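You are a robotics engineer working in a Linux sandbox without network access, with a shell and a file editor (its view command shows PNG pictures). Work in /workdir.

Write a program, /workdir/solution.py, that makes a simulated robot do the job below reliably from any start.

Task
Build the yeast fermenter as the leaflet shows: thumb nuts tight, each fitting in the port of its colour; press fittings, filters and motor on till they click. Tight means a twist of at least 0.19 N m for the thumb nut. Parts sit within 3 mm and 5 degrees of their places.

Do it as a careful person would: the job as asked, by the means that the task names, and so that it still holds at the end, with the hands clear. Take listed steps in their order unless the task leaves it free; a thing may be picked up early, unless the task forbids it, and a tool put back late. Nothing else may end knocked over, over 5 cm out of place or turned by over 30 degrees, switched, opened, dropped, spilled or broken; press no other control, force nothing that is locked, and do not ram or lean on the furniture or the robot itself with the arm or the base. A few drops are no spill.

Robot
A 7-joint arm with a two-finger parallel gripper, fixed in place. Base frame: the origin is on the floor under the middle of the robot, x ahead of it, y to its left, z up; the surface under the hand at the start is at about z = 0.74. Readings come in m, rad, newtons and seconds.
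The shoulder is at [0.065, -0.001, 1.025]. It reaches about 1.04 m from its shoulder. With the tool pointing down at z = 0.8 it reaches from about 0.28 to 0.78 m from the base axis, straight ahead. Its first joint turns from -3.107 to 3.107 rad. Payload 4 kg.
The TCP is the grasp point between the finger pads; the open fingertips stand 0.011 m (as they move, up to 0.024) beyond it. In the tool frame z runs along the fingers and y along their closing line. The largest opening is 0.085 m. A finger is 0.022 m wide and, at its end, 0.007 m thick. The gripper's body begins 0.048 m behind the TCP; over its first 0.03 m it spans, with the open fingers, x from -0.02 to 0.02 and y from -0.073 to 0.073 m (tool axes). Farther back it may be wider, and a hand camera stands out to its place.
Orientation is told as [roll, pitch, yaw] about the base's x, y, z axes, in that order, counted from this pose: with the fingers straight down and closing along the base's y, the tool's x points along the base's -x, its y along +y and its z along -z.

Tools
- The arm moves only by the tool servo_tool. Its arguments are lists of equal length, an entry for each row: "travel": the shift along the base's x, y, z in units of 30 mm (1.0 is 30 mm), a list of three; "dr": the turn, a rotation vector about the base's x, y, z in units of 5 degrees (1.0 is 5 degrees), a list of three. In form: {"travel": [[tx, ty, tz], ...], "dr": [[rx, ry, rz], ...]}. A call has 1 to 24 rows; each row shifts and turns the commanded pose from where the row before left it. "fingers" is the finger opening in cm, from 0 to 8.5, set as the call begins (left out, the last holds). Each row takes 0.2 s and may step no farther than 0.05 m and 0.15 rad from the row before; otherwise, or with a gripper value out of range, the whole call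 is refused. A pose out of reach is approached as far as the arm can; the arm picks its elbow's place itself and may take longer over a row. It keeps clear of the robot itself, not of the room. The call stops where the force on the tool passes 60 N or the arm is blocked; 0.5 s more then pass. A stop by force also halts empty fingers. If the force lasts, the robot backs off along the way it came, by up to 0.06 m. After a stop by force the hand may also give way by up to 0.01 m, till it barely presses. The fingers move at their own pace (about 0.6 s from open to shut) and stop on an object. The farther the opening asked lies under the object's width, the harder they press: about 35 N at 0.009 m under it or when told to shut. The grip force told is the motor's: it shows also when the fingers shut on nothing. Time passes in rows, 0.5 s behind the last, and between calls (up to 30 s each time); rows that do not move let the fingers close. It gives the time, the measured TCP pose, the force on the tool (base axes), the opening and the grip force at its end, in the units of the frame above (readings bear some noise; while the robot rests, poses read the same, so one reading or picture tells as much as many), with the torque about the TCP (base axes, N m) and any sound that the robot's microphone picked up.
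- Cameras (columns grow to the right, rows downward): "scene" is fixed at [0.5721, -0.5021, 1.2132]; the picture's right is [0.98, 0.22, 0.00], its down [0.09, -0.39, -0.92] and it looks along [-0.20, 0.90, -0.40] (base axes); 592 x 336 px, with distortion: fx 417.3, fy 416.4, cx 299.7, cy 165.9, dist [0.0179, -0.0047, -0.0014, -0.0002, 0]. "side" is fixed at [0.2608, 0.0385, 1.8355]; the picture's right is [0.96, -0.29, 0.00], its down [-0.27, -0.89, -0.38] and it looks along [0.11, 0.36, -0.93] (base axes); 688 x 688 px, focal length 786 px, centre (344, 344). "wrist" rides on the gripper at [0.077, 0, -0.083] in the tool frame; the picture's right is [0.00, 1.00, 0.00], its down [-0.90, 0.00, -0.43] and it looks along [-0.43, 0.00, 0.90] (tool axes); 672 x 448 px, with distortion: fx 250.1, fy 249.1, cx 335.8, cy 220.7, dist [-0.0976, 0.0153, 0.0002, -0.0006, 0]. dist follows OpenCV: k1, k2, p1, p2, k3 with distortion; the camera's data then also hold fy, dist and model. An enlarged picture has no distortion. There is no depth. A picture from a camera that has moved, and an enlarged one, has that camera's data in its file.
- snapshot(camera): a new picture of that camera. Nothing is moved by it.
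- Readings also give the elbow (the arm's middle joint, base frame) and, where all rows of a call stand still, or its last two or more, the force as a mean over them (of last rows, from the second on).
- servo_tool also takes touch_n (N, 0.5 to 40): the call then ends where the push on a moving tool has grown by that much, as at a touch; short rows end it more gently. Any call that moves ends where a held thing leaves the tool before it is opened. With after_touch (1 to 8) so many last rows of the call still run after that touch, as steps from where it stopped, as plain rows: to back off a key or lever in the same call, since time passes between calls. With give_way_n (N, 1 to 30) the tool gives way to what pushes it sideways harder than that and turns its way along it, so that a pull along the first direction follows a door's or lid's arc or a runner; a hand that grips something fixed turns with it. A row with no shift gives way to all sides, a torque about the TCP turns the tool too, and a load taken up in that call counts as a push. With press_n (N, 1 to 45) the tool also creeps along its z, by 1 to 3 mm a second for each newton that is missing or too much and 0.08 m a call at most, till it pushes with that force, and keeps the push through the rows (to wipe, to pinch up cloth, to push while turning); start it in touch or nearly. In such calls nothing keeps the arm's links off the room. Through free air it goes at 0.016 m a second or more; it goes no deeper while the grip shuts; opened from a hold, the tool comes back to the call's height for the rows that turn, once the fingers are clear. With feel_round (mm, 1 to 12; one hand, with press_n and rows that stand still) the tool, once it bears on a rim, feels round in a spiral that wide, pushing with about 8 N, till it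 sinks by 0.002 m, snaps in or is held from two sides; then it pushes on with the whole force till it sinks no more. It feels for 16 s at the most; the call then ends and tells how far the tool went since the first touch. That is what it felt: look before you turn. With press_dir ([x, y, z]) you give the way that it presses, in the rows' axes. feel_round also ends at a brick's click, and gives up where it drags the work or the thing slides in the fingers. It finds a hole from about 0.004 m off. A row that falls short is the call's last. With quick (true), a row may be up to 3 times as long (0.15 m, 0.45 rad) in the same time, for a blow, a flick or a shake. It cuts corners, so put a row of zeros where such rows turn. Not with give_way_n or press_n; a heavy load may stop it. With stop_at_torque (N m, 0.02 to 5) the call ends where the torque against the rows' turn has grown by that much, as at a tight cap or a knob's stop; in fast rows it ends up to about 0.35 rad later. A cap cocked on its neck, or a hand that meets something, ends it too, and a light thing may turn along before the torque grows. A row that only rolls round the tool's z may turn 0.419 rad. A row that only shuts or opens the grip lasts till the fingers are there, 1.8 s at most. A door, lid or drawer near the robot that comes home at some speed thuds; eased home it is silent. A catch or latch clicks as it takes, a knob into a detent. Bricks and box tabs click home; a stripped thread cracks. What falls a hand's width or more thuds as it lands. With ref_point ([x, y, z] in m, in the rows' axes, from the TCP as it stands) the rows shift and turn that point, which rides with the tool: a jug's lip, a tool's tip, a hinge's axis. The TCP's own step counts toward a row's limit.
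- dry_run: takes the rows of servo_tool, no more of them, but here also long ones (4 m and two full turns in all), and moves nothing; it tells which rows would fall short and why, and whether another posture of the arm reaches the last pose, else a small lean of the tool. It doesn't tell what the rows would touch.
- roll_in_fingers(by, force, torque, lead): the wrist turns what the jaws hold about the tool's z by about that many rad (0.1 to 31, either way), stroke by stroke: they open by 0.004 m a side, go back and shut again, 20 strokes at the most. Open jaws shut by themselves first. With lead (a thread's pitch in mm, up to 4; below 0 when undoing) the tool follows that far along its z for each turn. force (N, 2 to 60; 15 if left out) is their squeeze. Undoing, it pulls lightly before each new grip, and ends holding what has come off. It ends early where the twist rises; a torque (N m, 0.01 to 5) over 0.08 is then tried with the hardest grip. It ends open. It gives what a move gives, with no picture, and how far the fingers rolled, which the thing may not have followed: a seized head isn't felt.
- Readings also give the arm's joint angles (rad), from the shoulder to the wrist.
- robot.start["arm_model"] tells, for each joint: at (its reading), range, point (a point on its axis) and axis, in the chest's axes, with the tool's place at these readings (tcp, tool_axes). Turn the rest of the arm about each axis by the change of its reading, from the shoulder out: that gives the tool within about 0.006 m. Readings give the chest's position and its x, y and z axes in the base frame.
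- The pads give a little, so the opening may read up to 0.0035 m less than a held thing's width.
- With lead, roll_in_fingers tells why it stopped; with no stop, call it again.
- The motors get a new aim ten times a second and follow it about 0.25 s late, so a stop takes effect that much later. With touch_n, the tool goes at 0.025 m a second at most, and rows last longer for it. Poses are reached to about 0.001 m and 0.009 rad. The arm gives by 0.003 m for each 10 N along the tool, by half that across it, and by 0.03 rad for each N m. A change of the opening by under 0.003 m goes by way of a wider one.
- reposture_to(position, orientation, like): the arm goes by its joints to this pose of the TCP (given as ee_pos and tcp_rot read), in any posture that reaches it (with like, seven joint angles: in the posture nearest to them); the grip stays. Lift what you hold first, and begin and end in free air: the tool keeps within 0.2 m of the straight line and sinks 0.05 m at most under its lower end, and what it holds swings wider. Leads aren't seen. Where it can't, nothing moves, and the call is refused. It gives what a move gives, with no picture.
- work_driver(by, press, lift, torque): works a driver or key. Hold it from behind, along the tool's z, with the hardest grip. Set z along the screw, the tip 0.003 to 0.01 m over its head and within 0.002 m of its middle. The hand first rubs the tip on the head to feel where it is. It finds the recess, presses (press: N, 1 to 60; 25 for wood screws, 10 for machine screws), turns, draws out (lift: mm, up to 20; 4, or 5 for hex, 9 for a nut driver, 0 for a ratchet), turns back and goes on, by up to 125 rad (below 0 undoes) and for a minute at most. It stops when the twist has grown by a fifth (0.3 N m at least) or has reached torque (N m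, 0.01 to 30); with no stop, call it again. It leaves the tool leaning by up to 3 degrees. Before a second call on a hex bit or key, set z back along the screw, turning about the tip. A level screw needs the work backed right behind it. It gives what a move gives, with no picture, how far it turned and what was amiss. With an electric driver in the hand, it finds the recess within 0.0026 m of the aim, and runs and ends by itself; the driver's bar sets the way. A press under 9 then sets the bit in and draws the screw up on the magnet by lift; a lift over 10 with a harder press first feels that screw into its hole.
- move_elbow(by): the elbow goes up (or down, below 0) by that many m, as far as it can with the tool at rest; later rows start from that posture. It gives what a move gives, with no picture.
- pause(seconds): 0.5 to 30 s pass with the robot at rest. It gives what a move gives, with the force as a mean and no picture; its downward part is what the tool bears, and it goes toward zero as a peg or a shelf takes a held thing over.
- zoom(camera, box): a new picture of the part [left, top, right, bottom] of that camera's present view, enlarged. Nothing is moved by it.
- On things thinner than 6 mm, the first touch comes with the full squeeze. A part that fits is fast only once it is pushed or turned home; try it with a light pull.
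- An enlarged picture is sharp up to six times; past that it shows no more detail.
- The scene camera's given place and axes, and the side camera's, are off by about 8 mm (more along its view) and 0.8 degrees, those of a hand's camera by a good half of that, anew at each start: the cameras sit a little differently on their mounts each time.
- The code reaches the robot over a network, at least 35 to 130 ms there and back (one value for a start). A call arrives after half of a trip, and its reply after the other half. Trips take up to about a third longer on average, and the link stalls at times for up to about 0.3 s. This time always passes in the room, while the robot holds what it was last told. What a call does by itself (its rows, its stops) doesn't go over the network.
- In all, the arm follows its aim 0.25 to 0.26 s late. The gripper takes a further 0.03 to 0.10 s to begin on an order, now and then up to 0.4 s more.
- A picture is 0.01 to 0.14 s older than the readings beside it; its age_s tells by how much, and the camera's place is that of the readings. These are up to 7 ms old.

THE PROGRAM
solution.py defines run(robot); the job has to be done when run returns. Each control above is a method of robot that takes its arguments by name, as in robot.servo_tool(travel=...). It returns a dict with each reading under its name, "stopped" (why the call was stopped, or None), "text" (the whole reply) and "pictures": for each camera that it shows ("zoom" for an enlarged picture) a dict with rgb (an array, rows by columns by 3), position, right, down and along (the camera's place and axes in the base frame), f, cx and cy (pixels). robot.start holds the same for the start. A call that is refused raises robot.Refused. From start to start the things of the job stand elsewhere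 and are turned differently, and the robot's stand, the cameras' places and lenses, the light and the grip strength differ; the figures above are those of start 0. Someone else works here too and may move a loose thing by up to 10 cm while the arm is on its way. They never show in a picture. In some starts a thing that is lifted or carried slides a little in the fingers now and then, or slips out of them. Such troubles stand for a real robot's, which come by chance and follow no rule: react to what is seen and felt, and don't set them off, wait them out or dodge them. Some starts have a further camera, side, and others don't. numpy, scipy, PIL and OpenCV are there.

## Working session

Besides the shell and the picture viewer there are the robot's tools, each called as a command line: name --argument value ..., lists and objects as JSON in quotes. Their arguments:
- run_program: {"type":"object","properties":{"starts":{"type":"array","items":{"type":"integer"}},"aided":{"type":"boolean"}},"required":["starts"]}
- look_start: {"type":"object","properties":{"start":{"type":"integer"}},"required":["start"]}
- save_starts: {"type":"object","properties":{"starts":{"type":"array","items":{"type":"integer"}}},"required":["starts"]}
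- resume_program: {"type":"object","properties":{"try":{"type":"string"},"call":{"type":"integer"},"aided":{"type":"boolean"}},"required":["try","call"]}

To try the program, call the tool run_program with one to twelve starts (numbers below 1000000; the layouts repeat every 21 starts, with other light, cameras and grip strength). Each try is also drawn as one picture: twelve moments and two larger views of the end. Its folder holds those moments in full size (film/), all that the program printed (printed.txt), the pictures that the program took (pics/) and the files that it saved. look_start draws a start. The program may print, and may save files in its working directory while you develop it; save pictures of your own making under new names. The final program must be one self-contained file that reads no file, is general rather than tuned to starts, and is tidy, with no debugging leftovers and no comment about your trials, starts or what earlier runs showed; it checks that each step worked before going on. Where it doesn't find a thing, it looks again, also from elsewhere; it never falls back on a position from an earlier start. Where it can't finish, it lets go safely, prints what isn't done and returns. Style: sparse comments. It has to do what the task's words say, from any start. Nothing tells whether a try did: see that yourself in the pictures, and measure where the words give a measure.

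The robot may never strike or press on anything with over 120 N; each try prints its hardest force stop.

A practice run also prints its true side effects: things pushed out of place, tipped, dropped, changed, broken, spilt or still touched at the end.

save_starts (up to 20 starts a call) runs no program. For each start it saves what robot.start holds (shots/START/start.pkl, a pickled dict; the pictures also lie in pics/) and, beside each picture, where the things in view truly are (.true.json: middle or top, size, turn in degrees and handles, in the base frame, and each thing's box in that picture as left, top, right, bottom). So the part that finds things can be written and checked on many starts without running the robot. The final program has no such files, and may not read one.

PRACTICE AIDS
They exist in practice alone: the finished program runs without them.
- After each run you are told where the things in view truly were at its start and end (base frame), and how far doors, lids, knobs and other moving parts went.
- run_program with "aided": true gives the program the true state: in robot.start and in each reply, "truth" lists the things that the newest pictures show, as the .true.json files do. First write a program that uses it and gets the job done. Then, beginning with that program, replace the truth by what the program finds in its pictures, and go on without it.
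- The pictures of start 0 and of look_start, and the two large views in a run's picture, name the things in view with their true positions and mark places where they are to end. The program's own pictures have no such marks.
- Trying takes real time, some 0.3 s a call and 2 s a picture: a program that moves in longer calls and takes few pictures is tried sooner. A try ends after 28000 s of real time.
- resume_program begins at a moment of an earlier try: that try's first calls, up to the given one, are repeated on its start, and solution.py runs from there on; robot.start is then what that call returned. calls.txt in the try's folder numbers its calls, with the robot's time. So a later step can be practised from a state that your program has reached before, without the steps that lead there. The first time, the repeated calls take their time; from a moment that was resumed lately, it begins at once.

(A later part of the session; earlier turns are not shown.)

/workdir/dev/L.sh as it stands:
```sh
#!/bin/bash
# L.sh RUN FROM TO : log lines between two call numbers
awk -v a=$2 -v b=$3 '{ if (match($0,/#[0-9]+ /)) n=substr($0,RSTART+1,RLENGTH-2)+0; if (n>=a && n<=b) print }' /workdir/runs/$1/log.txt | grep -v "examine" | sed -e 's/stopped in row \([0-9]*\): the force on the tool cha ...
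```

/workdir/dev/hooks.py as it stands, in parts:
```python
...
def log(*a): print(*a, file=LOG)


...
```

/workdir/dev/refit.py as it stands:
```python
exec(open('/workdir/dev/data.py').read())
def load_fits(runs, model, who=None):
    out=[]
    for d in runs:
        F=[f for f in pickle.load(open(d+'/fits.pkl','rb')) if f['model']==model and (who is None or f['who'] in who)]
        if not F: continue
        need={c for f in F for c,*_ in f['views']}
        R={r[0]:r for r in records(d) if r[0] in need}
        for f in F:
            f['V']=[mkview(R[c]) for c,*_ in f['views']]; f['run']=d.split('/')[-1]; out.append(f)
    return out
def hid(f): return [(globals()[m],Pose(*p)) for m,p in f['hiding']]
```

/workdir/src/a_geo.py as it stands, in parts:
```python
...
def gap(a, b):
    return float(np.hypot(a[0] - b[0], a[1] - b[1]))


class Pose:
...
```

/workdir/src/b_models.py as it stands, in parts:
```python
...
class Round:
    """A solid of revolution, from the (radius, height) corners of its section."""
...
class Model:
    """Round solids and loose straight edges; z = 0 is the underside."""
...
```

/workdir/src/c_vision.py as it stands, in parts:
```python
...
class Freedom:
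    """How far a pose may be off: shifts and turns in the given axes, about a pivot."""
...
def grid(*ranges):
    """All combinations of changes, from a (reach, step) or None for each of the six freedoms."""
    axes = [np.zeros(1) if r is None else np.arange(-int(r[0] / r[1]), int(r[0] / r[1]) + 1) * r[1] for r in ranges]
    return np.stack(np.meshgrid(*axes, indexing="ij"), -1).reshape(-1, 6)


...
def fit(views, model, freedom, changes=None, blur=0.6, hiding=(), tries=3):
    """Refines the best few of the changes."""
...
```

run_program --starts '[1,5]' --aided true

```text
start 1: the program ran to its end; ended at 1033 s after 268 calls; force stops 0; side effects: none; picture: runs/020_start1/film.png
truly, at the start (base frame, m): stirrer shaft middle [0.462, -0.113, 0.811], turned -69.0 degrees; impeller middle [0.358, -0.106, 0.755], turned -88.0 degrees; impeller middle [0.36, -0.186, 0.755], turned -88.0 degrees; spacer sleeve middle [0.362, -0.246, 0.762], turned -88.0 degrees; glass cylinder middle [0.585, 0.28, 0.8], turned -90.0 degrees; baffle cage middle [0.608, 0.469, 0.79], turned -13.0 degrees; rim gasket middle [0.353, 0.457, 0.746], turned 58.0 degrees; head plate middle [0.373, 0.261, 0.754], turned -86.0 degrees; thumb nut middle [0.306, 0.022, 0.748], turned 24.0 degrees; thumb nut middle [0.348, -0.028, 0.748], turned 156.0 degrees; thumb nut middle [0.361, 0.112, 0.748], turned -157.0 degrees; acidity probe middle [0.658, -0.188, 0.829], turned -112.0 degrees; oxygen probe middle [0.639, -0.234, 0.829], turned -112.0 degrees; temperature probe middle [0.621, -0.28, 0.829], turned -112.0 degrees; sparger tube middle [0.602, -0.327, 0.829], turned -112.0 degrees; condenser middle [0.481, -0.165, 0.792], turned -69.0 degrees
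truly, at the end (base frame, m): stirrer shaft middle [0.5, 0.06, 0.837], turned -39.0 degrees; impeller middle [0.5, 0.06, 0.853], turned -90.0 degrees; impeller middle [0.501, 0.06, 0.811], turned -30.0 degrees; spacer sleeve middle [0.501, 0.06, 0.832], turned 17.0 degrees; glass cylinder middle [0.5, 0.061, 0.822], turned -123.0 degrees; baffle cage middle [0.499, 0.06, 0.82], turned -178.0 degrees; rim gasket middle [0.501, 0.061, 0.879], turned -18.0 degrees; head plate middle [0.512, 0.06, 0.899], turned -90.0 degrees; thumb nut middle [0.467, -0.01, 0.901], turned 15.0 degrees; thumb nut middle [0.468, 0.13, 0.901], turned -173.0 degrees; thumb nut middle [0.577, 0.06, 0.901], turned -7.0 degrees; acidity probe middle [0.658, -0.188, 0.829], turned -112.0 degrees; oxygen probe middle [0.639, -0.234, 0.829], turned -112.0 degrees; temperature probe middle [0.621, -0.28, 0.829], turned -112.0 degrees; sparger tube middle [0.602, -0.327, 0.829], turned -112.0 degrees; condenser middle [0.481, -0.165, 0.792], turned -69.0 degrees
GAVE UP at tightening the nuts 4167s cpu 68 ['#268 the nut 3 sits too high']

start 5: the program ran to its end; ended at 545 s after 223 calls; force stops 0; side effects: none; picture: runs/020_start5/film.png
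truly, at the start (base frame, m): stirrer shaft middle [0.479, -0.315, 0.811], turned -93.0 degrees; impeller middle [0.376, -0.275, 0.755], turned -89.0 degrees; impeller middle [0.378, -0.355, 0.755], turned -89.0 degrees; spacer sleeve middle [0.379, -0.415, 0.762], turned -89.0 degrees; glass cylinder middle [0.573, 0.094, 0.8], turned 77.0 degrees; baffle cage middle [0.579, 0.269, 0.79], turned 66.0 degrees; rim gasket middle [0.395, 0.332, 0.746], turned -32.0 degrees; head plate middle [0.368, 0.131, 0.754], turned -98.0 degrees; thumb nut middle [0.303, -0.04, 0.748], turned -101.0 degrees; thumb nut middle [0.285, -0.355, 0.748], turned -56.0 degrees; thumb nut middle [0.331, -0.144, 0.748], turned -2.0 degrees; acidity probe middle [0.58, -0.289, 0.829], turned -85.0 degrees; oxygen probe middle [0.584, -0.339, 0.829], turned -85.0 degrees; temperature probe middle [0.588, -0.389, 0.829], turned -85.0 degrees; sparger tube middle [0.593, -0.439, 0.829], turned -85.0 degrees; condenser middle [0.476, -0.37, 0.792], turned -93.0 degrees
truly, at the end (base frame, m): stirrer shaft middle [0.5, -0.09, 0.837], turned -77.0 degrees; impeller middle [0.5, -0.09, 0.853], turned -29.0 degrees; impeller middle [0.5, -0.09, 0.811], turned -29.0 degrees; spacer sleeve middle [0.5, -0.09, 0.832], turned 11.0 degrees; glass cylinder middle [0.5, -0.09, 0.822], turned 56.0 degrees; baffle cage middle [0.501, -0.091, 0.82], turned 90.0 degrees; rim gasket middle [0.5, -0.091, 0.879], turned -79.0 degrees; head plate middle [0.511, -0.09, 0.899], turned -89.0 degrees; thumb nut middle [0.468, -0.16, 0.903], turned 113.0 degrees; thumb nut middle [0.467, -0.02, 0.907], turned 17.0 degrees; thumb nut middle [0.577, -0.09, 0.907], turned 25.0 degrees; acidity probe middle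 [0.58, -0.289, 0.829], turned -85.0 degrees; oxygen probe middle [0.584, -0.339, 0.829], turned -85.0 degrees; temperature probe middle [0.588, -0.389, 0.829], turned -85.0 degrees; sparger tube middle [0.593, -0.439, 0.829], turned -85.0 degrees; condenser middle [0.476, -0.37, 0.792], turned -93.0 degrees
GAVE UP at tightening the nuts 1731s cpu 62 ['#223 the nut 3 sits too high']
```

```bash
cd /workdir; grep -n "== " runs/020_start1/log.txt | tail -2;  dev/L.sh 020_start1 215 270 260 | grep -v "^  #.*servo" ; echo; dev/L.sh 020_start5 215 225 260
```

```text
288:== 206 nut 3
312:== 225 tightening the nuts
  fit@219 measure_held NUT 0.72 at=[467.69  -8.32 910.22] d=[-0.21  0.    0.1 ] r=[0.01 0.37 0.  ] err=[-0.36 -0.31  0.47] ttilt=1
 insert 6.2 miss=[ 0.08 -0.14] lean=0.4
  fit@225 measure NUT 0.72 at=[468.58  -9.56 901.54] d=[ 0.93 -0.09  2.54] r=[0. 0. 0.] err=[1.58 0.44 2.79] ttilt=0
== 225 tightening the nuts
 choose nut 3 roll=0.0 tilt=0 room=11.0 reach=204
  #228 roll_0 by: 28.0,force: 15,torque: 0.26,lead: 1.0 p=[467.6,-10.0,922.6] F=[-0.17,0.15,-0.1] T=[0.03,0.02,0.01] w=38.4/0 j3,7=1.4,-3.1  [fingers rolled: 16.406,strokes: 6]
  #229 roll_0 by: 11.59,force: 15,torque: 0.26,lead: 1.0 p=[467.6,-10.0,921.1] F=[0.04,-0.19,-0.11] T=[-0.03,-0.02,-0.02] w=36.9/0 j3,7=0.9,-2.4  [fingers rolled: 11.589,strokes: 5]
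  fit@232 measure NUT 0.67 at=[465.53 -10.35 898.68] d=[-2.12 -0.88  4.13] r=[0. 0. 0.] err=[-1.47 -0.35  3.93] ttilt=0
 screw nut 3 None
 choose nut 2 roll=-0.3 tilt=0 room=11.0 reach=204
  #236 roll_0 by: 28.0,force: 15,torque: 0.26,lead: 1.0 p=[467.4,129.5,924.9] F=[-0.05,-0.02,-0.02] T=[-0.02,-0.02,0.01] w=38.0/0 j3,7=1.3,-3.0  [fingers rolled: 16.057,strokes: 6]
  #237 roll_0 by: 11.94,force: 15,torque: 0.26,lead: 1.0 p=[467.5,129.6,924.2] F=[0.04,-0.09,0.03] T=[0.04,0.03,-0.01] w=38.0/0 j3,7=0.9,-2.7  [fingers rolled: 11.938,strokes: 5]
  fit@240 measure NUT 0.58 at=[466.04 129.38 898.24] d=[-1.42 -0.72  3.7 ] r=[0. 0. 0.] err=[-0.96 -0.62  3.49] ttilt=0
 screw nut 2 None
 choose nut 1 roll=-0.1 tilt=0 room=12.5 reach=165
  #244 roll_0 by: 28.0,force: 15,torque: 0.26,lead: 1.0 p=[577.4,59.9,922.7] F=[0.07,-0.21,0.08] T=[0.01,0.02,0.0] w=37.5/0 j3,7=0.9,-3.0  [fingers rolled: 15.882,strokes: 6]
  #245 roll_0 by: 12.12,force: 15,torque: 0.26,lead: 1.0 p=[577.4,60.8,921.3] F=[-0.26,-0.27,-0.04] T=[-0.04,0.03,0.01] w=36.8/0 j3,7=0.7,-2.6  [fingers rolled: 12.113,strokes: 5]
  fit@248 measure NUT 0.70 at=[575.6   59.91 897.47] d=[-1.49 -0.56  2.92] r=[0. 0. 0.] err=[-1.4  -0.09  2.72] ttilt=0
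 screw nut 1 None
 choose nut 1 roll=-0.1 tilt=0 room=8.3 reach=167
  #252 roll_0 by: 15.0,force: 15,torque: 0.26,lead: 1.0 p=[577.2,60.3,921.2] F=[-0.05,0.15,-0.17] T=[0.01,-0.01,0.02] w=38.1/0 j3,7=0.3,-1.2 the twist at the wrist rose to the torque asked for [fingers rolled: 11.17,strokes: 6,stopped: the twist at the wrist r
  fit@255 measure NUT 0.71 at=[577.86  58.05 896.74] d=[ 0.76 -2.42  3.24] r=[0. 0. 0.] err=[ 0.86 -1.95  3.99] ttilt=0
 screw nut 1 11.17
 choose nut 2 roll=-0.3 tilt=0 room=7.7 reach=207
  #258 roll_0 by: 15.0,force: 15,torque: 0.26,lead: 1.0 p=[467.8,129.9,921.0] F=[-0.09,0.1,0.03] T=[-0.04,0.0,0.0] w=39.2/0 j3,7=1.0,-2.4 the twist at the wrist rose to the torque asked for [fingers rolled: 8.203,strokes: 7,stopped: the twist at the wrist rose
  fit@261 measure NUT 0.71 at=[467.18 129.35 894.68] d=[-0.27 -0.75  1.18] r=[0. 0. 0.] err=[-0.82 -0.65  1.93] ttilt=0
 screw nut 2 8.203
 choose nut 3 roll=0.0 tilt=0 room=7.7 reach=202
  #265 roll_0 by: 15.0,force: 15,torque: 0.26,lead: 1.0 p=[467.6,-9.5,922.8] F=[0.13,-0.33,0.2] T=[-0.01,0.0,0.03] w=38.2/0 j3,7=0.9,-2.0 the twist at the wrist rose to the torque asked for [fingers rolled: 9.442,strokes: 5,stopped: the twist at the wrist rose
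  fit@268 measure NUT 0.76 at=[465.   -11.44 898.72] d=[-2.65 -1.97  5.22] r=[0. 0. 0.] err=[-2.   -1.44  5.97] ttilt=0
TROUBLE the nut 3 sits too high
GAVE UP at tightening the nuts

  #215 servo5  p=[469.6,-158.8,968.3] F=[0.24,-0.01,0.46] T=[0.02,-0.02,0.0] w=41.6/0 j3,7=0.0,0.3  
  fit@216 measure NUT 0.72 at=[ 468.59 -159.58  900.76] d=[0.78 0.38 1.76] r=[0. 0. 0.] err=[0.59 0.42 2.01] ttilt=0
== 216 tightening the nuts
 choose nut 3 roll=0.4 tilt=0 room=11.0 reach=201
  #217 servo7 fingers: 4.15 p=[467.3,-160.2,941.9] F=[0.07,0.35,-0.17] T=[-0.02,0.03,0.0] w=41.6/0 j3,7=-0.0,0.4  
  #218 servo12 touch_n: 8 p=[468.5,-160.3,927.3] F=[-0.3,-0.5,0.4] T=[0.06,0.03,0.0] w=41.6/0 j3,7=-0.0,0.4  
  #219 roll_0 by: 28.0,force: 15,torque: 0.26,lead: 1.0 p=[467.1,-159.6,925.6] F=[-0.04,0.16,-0.05] T=[-0.02,0.01,0.0] w=38.5/0 j3,7=1.4,-3.1  [fingers rolled: 16.755,strokes: 6]
  #220 roll_0 by: 11.25,force: 15,torque: 0.26,lead: 1.0 p=[467.9,-159.7,924.5] F=[0.15,-0.01,-0.23] T=[0.0,0.0,0.01] w=38.2/0 j3,7=0.9,-2.0  [fingers rolled: 11.24,strokes: 5]
  #221 servo1 fingers: 4.15 p=[467.9,-159.7,924.5] F=[0.15,0.01,0.14] T=[-0.04,0.0,0.0] w=41.7/0 j3,7=0.9,-2.0  
  #222 servo5  p=[467.5,-161.1,968.4] F=[-0.35,0.01,0.19] T=[-0.02,0.01,0.0] w=41.7/0 j3,7=0.9,-2.1  
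  fit@223 measure NUT 0.69 at=[ 464.83 -160.54  899.61] d=[-2.97 -0.58  5.06] r=[0. 0. 0.] err=[-3.17 -0.54  4.86] ttilt=0
TROUBLE the nut 3 sits too high
GAVE UP at tightening the nuts
```

```bash
cd /workdir; cat dev/mont.py; python3 - <<'E'
import cv2,numpy as np
ims=[cv2.imread(f'runs/020_start1/fit_{n}_NUT.jpg') for n in (219,225,232,255,261,268)]
ims=[cv2.resize(i,(504,336)) for i in ims]
cv2.imwrite('dev/m1.png',np.vstack([np.hstack(ims[:3]),np.hstack(ims[3:])]))
E
```

```text
import sys, cv2, numpy as np
def mont(paths, cols, out, scale=1.0, labels=None):
    ims=[cv2.imread(p) if isinstance(p,str) else p for p in paths]
    h=max(i.shape[0] for i in ims if i is not None); w=max(i.shape[1] for i in ims if i is not None)
    h=int(h*scale); w=int(w*scale)
    rows=(len(ims)+cols-1)//cols
    M=np.zeros((rows*h,cols*w,3),np.uint8)
    for k,i in enumerate(ims):
        if i is None: continue
        if i.ndim==2: i=cv2.cvtColor(i,cv2.COLOR_GRAY2BGR)
        i=cv2.resize(i,None,fx=scale,fy=scale,interpolation=cv2.INTER_AREA if scale<1 else cv2.INTER_CUBIC)[:h,:w].copy()
        t=labels[k] if labels else (paths[k][-28:] if isinstance(paths[k],str) else str(k))
        cv2.putText(i,str(t),(3,14),0,0.45,(0,255,255),1)
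        M[(k//cols)*h:(k//cols)*h+i.shape[0],(k%cols)*w:(k%cols)*w+i.shape[1]]=i
    cv2.imwrite(out,M)
if __name__=='__main__':
    mont(sys.argv[4:],int(sys.argv[2]),sys.argv[1],float(sys.argv[3]))
```

View /workdir/dev/m1.png

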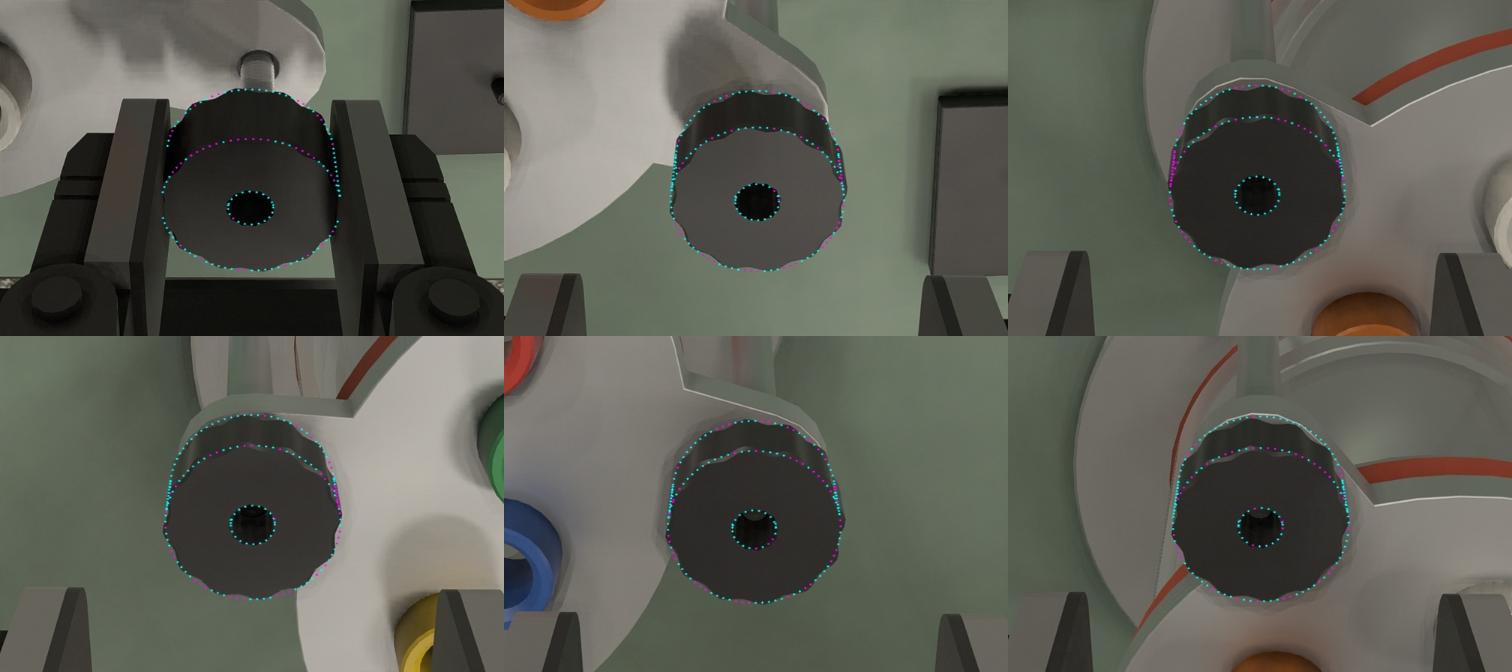

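```bash
cd /workdir; cat dev/data.py; cat > dev/t2.py <<'E'
exec(open('/workdir/dev/refit.py').read())
runs=sorted(glob.glob('runs/018_*')+glob.glob('runs/020_*')+glob.glob('runs/012_*'))
for d in runs:
    try: T=pickle.load(open(d+'/truths.pkl','rb')); t0=pickle.load(open(d+'/truth.pkl','rb'))
    except Exception as e: continue
    L=open(d+'/log.txt').read()
    import re
    print(d, re.findall(r'TROUBLE (.{0,70})',L)[:6], len(re.findall(r'\n find ',L)))
E
python3 dev/t2.py | cut -c1-420
```

```text
import pickle, glob, sys, time, os
exec(''.join(open(f).read() for f in sorted(glob.glob('/workdir/src/*.py'))))
np.set_printoptions(precision=2, suppress=True, linewidth=200)
def records(path):
    out = []
    with open(path + '/views.pkl', 'rb') as f:
        while True:
            try: out.append(pickle.load(f))
            except EOFError: return out
def mkview(r, mount=None):
    c, pic, p, R, op, mp, mR = r
    pic = dict(pic, rgb=cv2.imdecode(pic['rgb'], 1))
    v = View(pic, Pose(p, R), mount or Pose(mp, mR), op); v.call = c; v.rgb = pic['rgb']
    return v
def overlay(v, model, pose, hiding=(), im=None):
    if im is None: im = (255*(v.rgb/255.)**0.8).astype(np.uint8)[...,::-1].copy()
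    P, T = v.outline(model, pose, hiding)
    if len(P):
        sc = v.scale(pose(P.mean(0))); px, n, w = v.snap(pose(P), T@pose.R.T, max(1.2, 0.3*sc)); uv = v.project(pose(P))
        ok = (abs(((uv-px)*n).sum(1)) < 0.9*max(1, 0.3*sc)) & (w > 0.4)
        for u, o in zip(uv, ok): cv2.circle(im, tuple(np.round(u*16).astype(int)), 10, (255,255,0) if o else (255,0,255), -1, cv2.LINE_AA, 4)
    return im
sys.path.insert(0, '/workdir/dev')
from mont import mont
S11 = [1,3,5,7,8,10,11,14,15,16,19,20]
def load11(s):
    r=records(f'runs/011_start{s}'); tr=pickle.load(open(f'runs/011_start{s}/truth.pkl','rb'))
    m=Pose(*pickle.load(open('dev/M11.pkl','rb'))[s])
    return r,tr,m
runs/012_start0 [] 0
runs/012_start12 [] 0
runs/012_start2 [] 0
runs/012_start4 [] 0
runs/012_start6 [] 0
runs/012_start9 [] 0
runs/018_start1 ['the arm stopped on its way: stopped in row 10: the held thing left the', 'the fingers met something on their way to the head plate'] 24
runs/018_start11 ['the arm stopped on its way: stopped in row 9: the held thing left the ', 'the head plate has left the fingers', 'the head plate does not go down', 'the head plate does not go down'] 25
runs/018_start13 [] 22
runs/018_start14 ['the arm stopped on its way: stopped in row 13: the held thing left the', 'the spacer could not be measured', 'the spacer could not be measured', 'the spacer could not be measured', 'the spacer could not be measured'] 39
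runs/018_start3 ['the arm stopped on its way: stopped in row 10: the held thing left the', 'the cage could not be measured', 'the cage could not be measured', 'the cage could not be measured', 'the fingers missed the cage'] 37
runs/018_start5 ['the gasket does not go down', 'the gasket does not go down', 'the head plate does not go down', 'the head plate does not go down', 'the head plate does not go down', 'the fingers met something on their way to the plug'] 22
runs/018_start7 ['the head plate does not go down', 'the head plate does not go down', 'the head plate does not go down', 'the arm stopped on its way: stopped in row 19: the held thing left the', 'the blue filter is nowhere to be seen', 'the blue filter is nowhere to be seen'] 35
runs/018_start9 ['the arm stopped on its way: stopped in row 9: the held thing left the ', 'the arm stopped on its way: stopped in row 7: the held thing left the ', 'the head plate does not go down', 'the head plate does not go down', 'the head plate does not go down', 'the head plate does not go down'] 24
runs/020_start1 ['the nut 3 sits too high'] 22
runs/020_start5 ['the nut 3 sits too high'] 22
```

```bash
cd /workdir; for d in runs/018_* runs/020_*; do echo $d; grep -E "^==|^ find |TROUBLE" $d/log.txt | awk '/^==/{n++; s=$0; next} n>1 && /find/{print "   ", s, $0}' | cut -c1-140 | head -3; done; grep -h "fit@.* measure " runs/018_*/log.txt runs/020_*/log.txt | awk '{ if (match($0,/d=\[[^]]*\]/)) { split(substr($0,RSTART+3,RLENGTH-4),a," "); if (a[1]^2+a[2]^2>30) print $0 } }' | cut -c1-150 | head -20
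```

```text
runs/018_start1
    == 121 cage  find cage (True, (array([561.9 , 505.36, 740.  ]), 77))
    == 145 gasket  find gasket (True, (array([304.52, 493.66, 740.  ]), 0))
runs/018_start11
    == 172 head plate  find head plate (True, (array([219.15, 441.37, 740.  ]), -31))
runs/018_start13
runs/018_start14
    == 75 spacer  find spacer (False, (array([ 396.9 , -367.33,  748.  ]), 0))
    == 75 spacer  find spacer (True, (array([ 236.75, -277.74,  740.  ]), 0))
    == 75 spacer  find spacer (True, (array([ 119.6 , -371.21,  740.  ]), 0))
runs/018_start3
    == 120 cage  find cage (False, (array([ 70.19, 691.2 , 740.  ]), 59))
    == 120 cage  find cage (True, (array([  6.6 , 317.59, 740.  ]), 27))
    == 120 cage  find cage (True, (array([  4.74, 316.38, 740.  ]), 41))
runs/018_start5
runs/018_start7
    == 302 nut 1  find nut 1 (True, (array([ 346.2 , -559.65,  740.  ]), 0))
    == 458 blue filter  find blue filter (False, (array([ -17.03, -554.87,  748.  ]), 0))
    == 458 blue filter  find blue filter (False, (array([ -17.03, -554.87,  748.  ]), 0))
runs/018_start9
    == 151 gasket  find gasket (True, (array([280.32, 472.58, 740.  ]), 0))
    == 211 head plate  find head plate (True, (array([390.79, 257.3 , 740.  ]), -83))
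runs/020_start1
runs/020_start5
  fit@123 measure CAGE 0.17 at=[601.12 460.75 740.  ] d=[-6.02 -8.06  0.  ] r=[0.   0.   0.26] err=[ 39.12 -44.25   0.  ] ttilt=0
  fit@155 measure GASKET 0.05 at=[344.19 465.14 740.  ] d=[-9.33  8.35  0.  ] r=[0. 0. 0.] err=[ 39.19 -27.86   0.  ] ttilt=0
  fit@85 measure SPACER 0.13 at=[ 389.18 -378.03  748.  ] d=[ -7.72 -10.69   0.  ] r=[0. 0. 0.] err=[ 221.18 -111.03  755.  ] ttilt=90
  fit@125 measure SPACER 0.51 at=[ 227.78 -276.67  740.  ] d=[-8.97  1.07  0.  ] r=[0. 0. 0.] err=[ 59.78  -9.67 747.  ] ttilt=90
  fit@143 measure SPACER 0.18 at=[   8.53 -410.96  740.  ] d=[-9.27  8.74  0.  ] r=[0. 0. 0.] err=[-159.47 -143.96  747.  ] ttilt=90
  fit@154 measure SPACER 0.28 at=[ -51.19 -370.04  748.  ] d=[ 6.32 -3.03  0.  ] r=[0. 0. 0.] err=[-219.19 -103.04  755.  ] ttilt=90
  fit@176 measure SPACER 0.27 at=[-289.76 -217.3   748.  ] d=[ 3.32 -9.    0.  ] r=[0. 0. 0.] err=[-457.76   49.7   755.  ] ttilt=90
  fit@186 measure SPACER 0.30 at=[-236.17 -296.19  740.  ] d=[ 7.01 -4.07  0.  ] r=[0. 0. 0.] err=[-404.17  -29.19  747.  ] ttilt=90
  fit@195 measure SPACER 0.23 at=[-253.82 -200.77  740.  ] d=[ 9.74 -9.38  0.  ] r=[0. 0. 0.] err=[-421.82   66.23  747.  ] ttilt=90
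  fit@205 measure SPACER 0.26 at=[-249.66 -305.78  748.  ] d=[ 8.99 -5.43  0.  ] r=[0. 0. 0.] err=[-417.66  -38.78  755.  ] ttilt=90
  fit@213 measure SPACER 0.26 at=[-309.57 -242.74  748.  ] d=[ 4.3  -3.92  0.  ] r=[0. 0. 0.] err=[-477.57   24.26  755.  ] ttilt=90
  fit@221 measure SPACER 0.24 at=[-241.61 -311.15  748.  ] d=[ 8.85 -4.97  0.  ] r=[0. 0. 0.] err=[-409.61  -44.15  755.  ] ttilt=90
  fit@230 measure SPACER 0.20 at=[-239.46 -422.4   748.  ] d=[-1.77  9.21  0.  ] r=[0. 0. 0.] err=[-407.46 -155.4   755.  ] ttilt=90
  fit@238 measure SPACER 0.26 at=[-262.09 -294.87  748.  ] d=[ 9.15 -7.59  0.  ] r=[0. 0. 0.] err=[-430.09  -27.87  755.  ] ttilt=90
  fit@254 measure SPACER 0.22 at=[-261.06 -304.56  748.  ] d=[ 8.75 -7.13  0.  ] r=[0. 0. 0.] err=[-429.06  -37.56  755.  ] ttilt=90
  fit@132 measure CAGE 0.00 at=[ 79.94 694.66 740.  ] d=[9.76 3.46 0.  ] r=[0.   0.   2.63] err=[161.94  73.66  -3.  ] ttilt=90
  fit@164 measure CAGE 0.37 at=[ 10.78 324.7  740.  ] d=[4.18 7.11 0.  ] r=[0.   0.   1.51] err=[  92.78 -296.3    -3.  ] ttilt=90
  fit@176 measure CAGE 0.38 at=[ 11.83 324.45 740.  ] d=[7.09 8.07 0.  ] r=[0.   0.   3.33] err=[  93.83 -296.55   -3.  ] ttilt=90
  fit@188 measure CAGE 0.31 at=[  8.14 308.36 740.  ] d=[ 8.08 -8.9   0.  ] r=[ 0.   0.  -1.9] err=[  90.14 -312.64   -3.  ] ttilt=90
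  fit@201 measure CAGE 0.38 at=[ -7.65 308.05 740.  ] d=[-4.12 -8.94  0.  ] r=[0.   0.   2.07] err=[  74.35 -312.95   -3.  ] ttilt=90
```

```bash
cd /workdir; cat > dev/t2.py <<'E'
exec(open('/workdir/dev/refit.py').read())
F=load_fits(sorted(glob.glob('runs/018_*')+glob.glob('runs/020_*')),'NUT',('measure',))
F=[f for f in F if f['spread'][2]>1]
print(len(F))
def tr(f):
    p=Pose(*f['pose']); ts=[t for t in f['truth'] if 'nut' in t['name']]
    t=min(ts,key=lambda t:gap(np.array(t['centre'])*1000,p.p)); return np.array(t['centre'])*1000,t['size']
print(tr(F[0]))
for r,zb in ((12.7,5.5),(12.9,5.5),(13.1,5.5),(13.1,6.2),(13.3,5.5)):
    M=Model(Round([(3.2,0),(6.5,0),(6.5,zb),(r,zb),(r,16.5),(3.2,16.5)]))
    for sp in (3,0.1):
        E=[];S=[]
        for f in F[::2]:
            st=Pose(*f['start']); pose,share=fit(f['V'],M,Freedom(st,[sp,sp,7,0,0,0]),grid((3,1) if sp>1 else None,(3,1) if sp>1 else None,(7,1),None,None,None))
            E.append(pose(M.middle)-tr(f)[0]); S.append(share)
        E=np.array(E); print(r,zb,sp,E.mean(0),E.std(0),abs(E[:,2]).max().round(1),np.mean(S).round(2))
E
python3 dev/t2.py
```

```text
Traceback (most recent call last):
  File "/workdir/dev/t2.py", line 2, in <module>
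    F=load_fits(sorted(glob.glob('runs/018_*')+glob.glob('runs/020_*')),'NUT',('measure',))
  File "<string>", line 8, in load_fits
  File "<string>", line 6, in records
FileNotFoundError: [Errno 2] No such file or directory: 'runs/018_start11/views.pkl'
```

```bash
cd /workdir; sed -i "s#^F=load_fits.*#F=load_fits([os.path.dirname(p) for p in sorted(glob.glob('runs/01[4-8]_*/views.pkl')+glob.glob('runs/020_*/views.pkl')) if os.path.exists(os.path.dirname(p)+'/fits.pkl')],'NUT',('measure',))#" dev/t2.py; sed -i 's/F\[::2\]/F/' dev/t2.py; python3 dev/t2.py
```

```text
20
(array([507., 450., 907.]), [0.026, 0.026, 0.017])
12.7 5.5 3 [ 0.08 -0.05  3.09] [1.27 0.81 1.05] 6.0 0.7
12.7 5.5 0.1 [0.06 0.19 0.55] [0.39 0.27 0.56] 1.4 0.65
12.9 5.5 3 [-0.33 -0.04  1.21] [0.64 0.42 1.19] 4.1 0.69
12.9 5.5 0.1 [0.04 0.19 0.56] [0.39 0.26 0.53] 1.4 0.68
13.1 5.5 3 [-0.65  0.02 -0.5 ] [0.69 0.43 1.13] 2.5 0.67
13.1 5.5 0.1 [0.03 0.17 0.49] [0.38 0.25 0.53] 1.4 0.64
13.1 6.2 3 [-0.56 -0.05  0.12] [0.54 0.35 1.15] 2.1 0.66
13.1 6.2 0.1 [0.04 0.17 0.4 ] [0.37 0.25 0.51] 1.2 0.62
13.3 5.5 3 [-0.98  0.06 -2.53] [1.56 0.88 1.23] 4.4 0.66
13.3 5.5 0.1 [0.03 0.14 0.3 ] [0.38 0.26 0.71] 1.9 0.63
```

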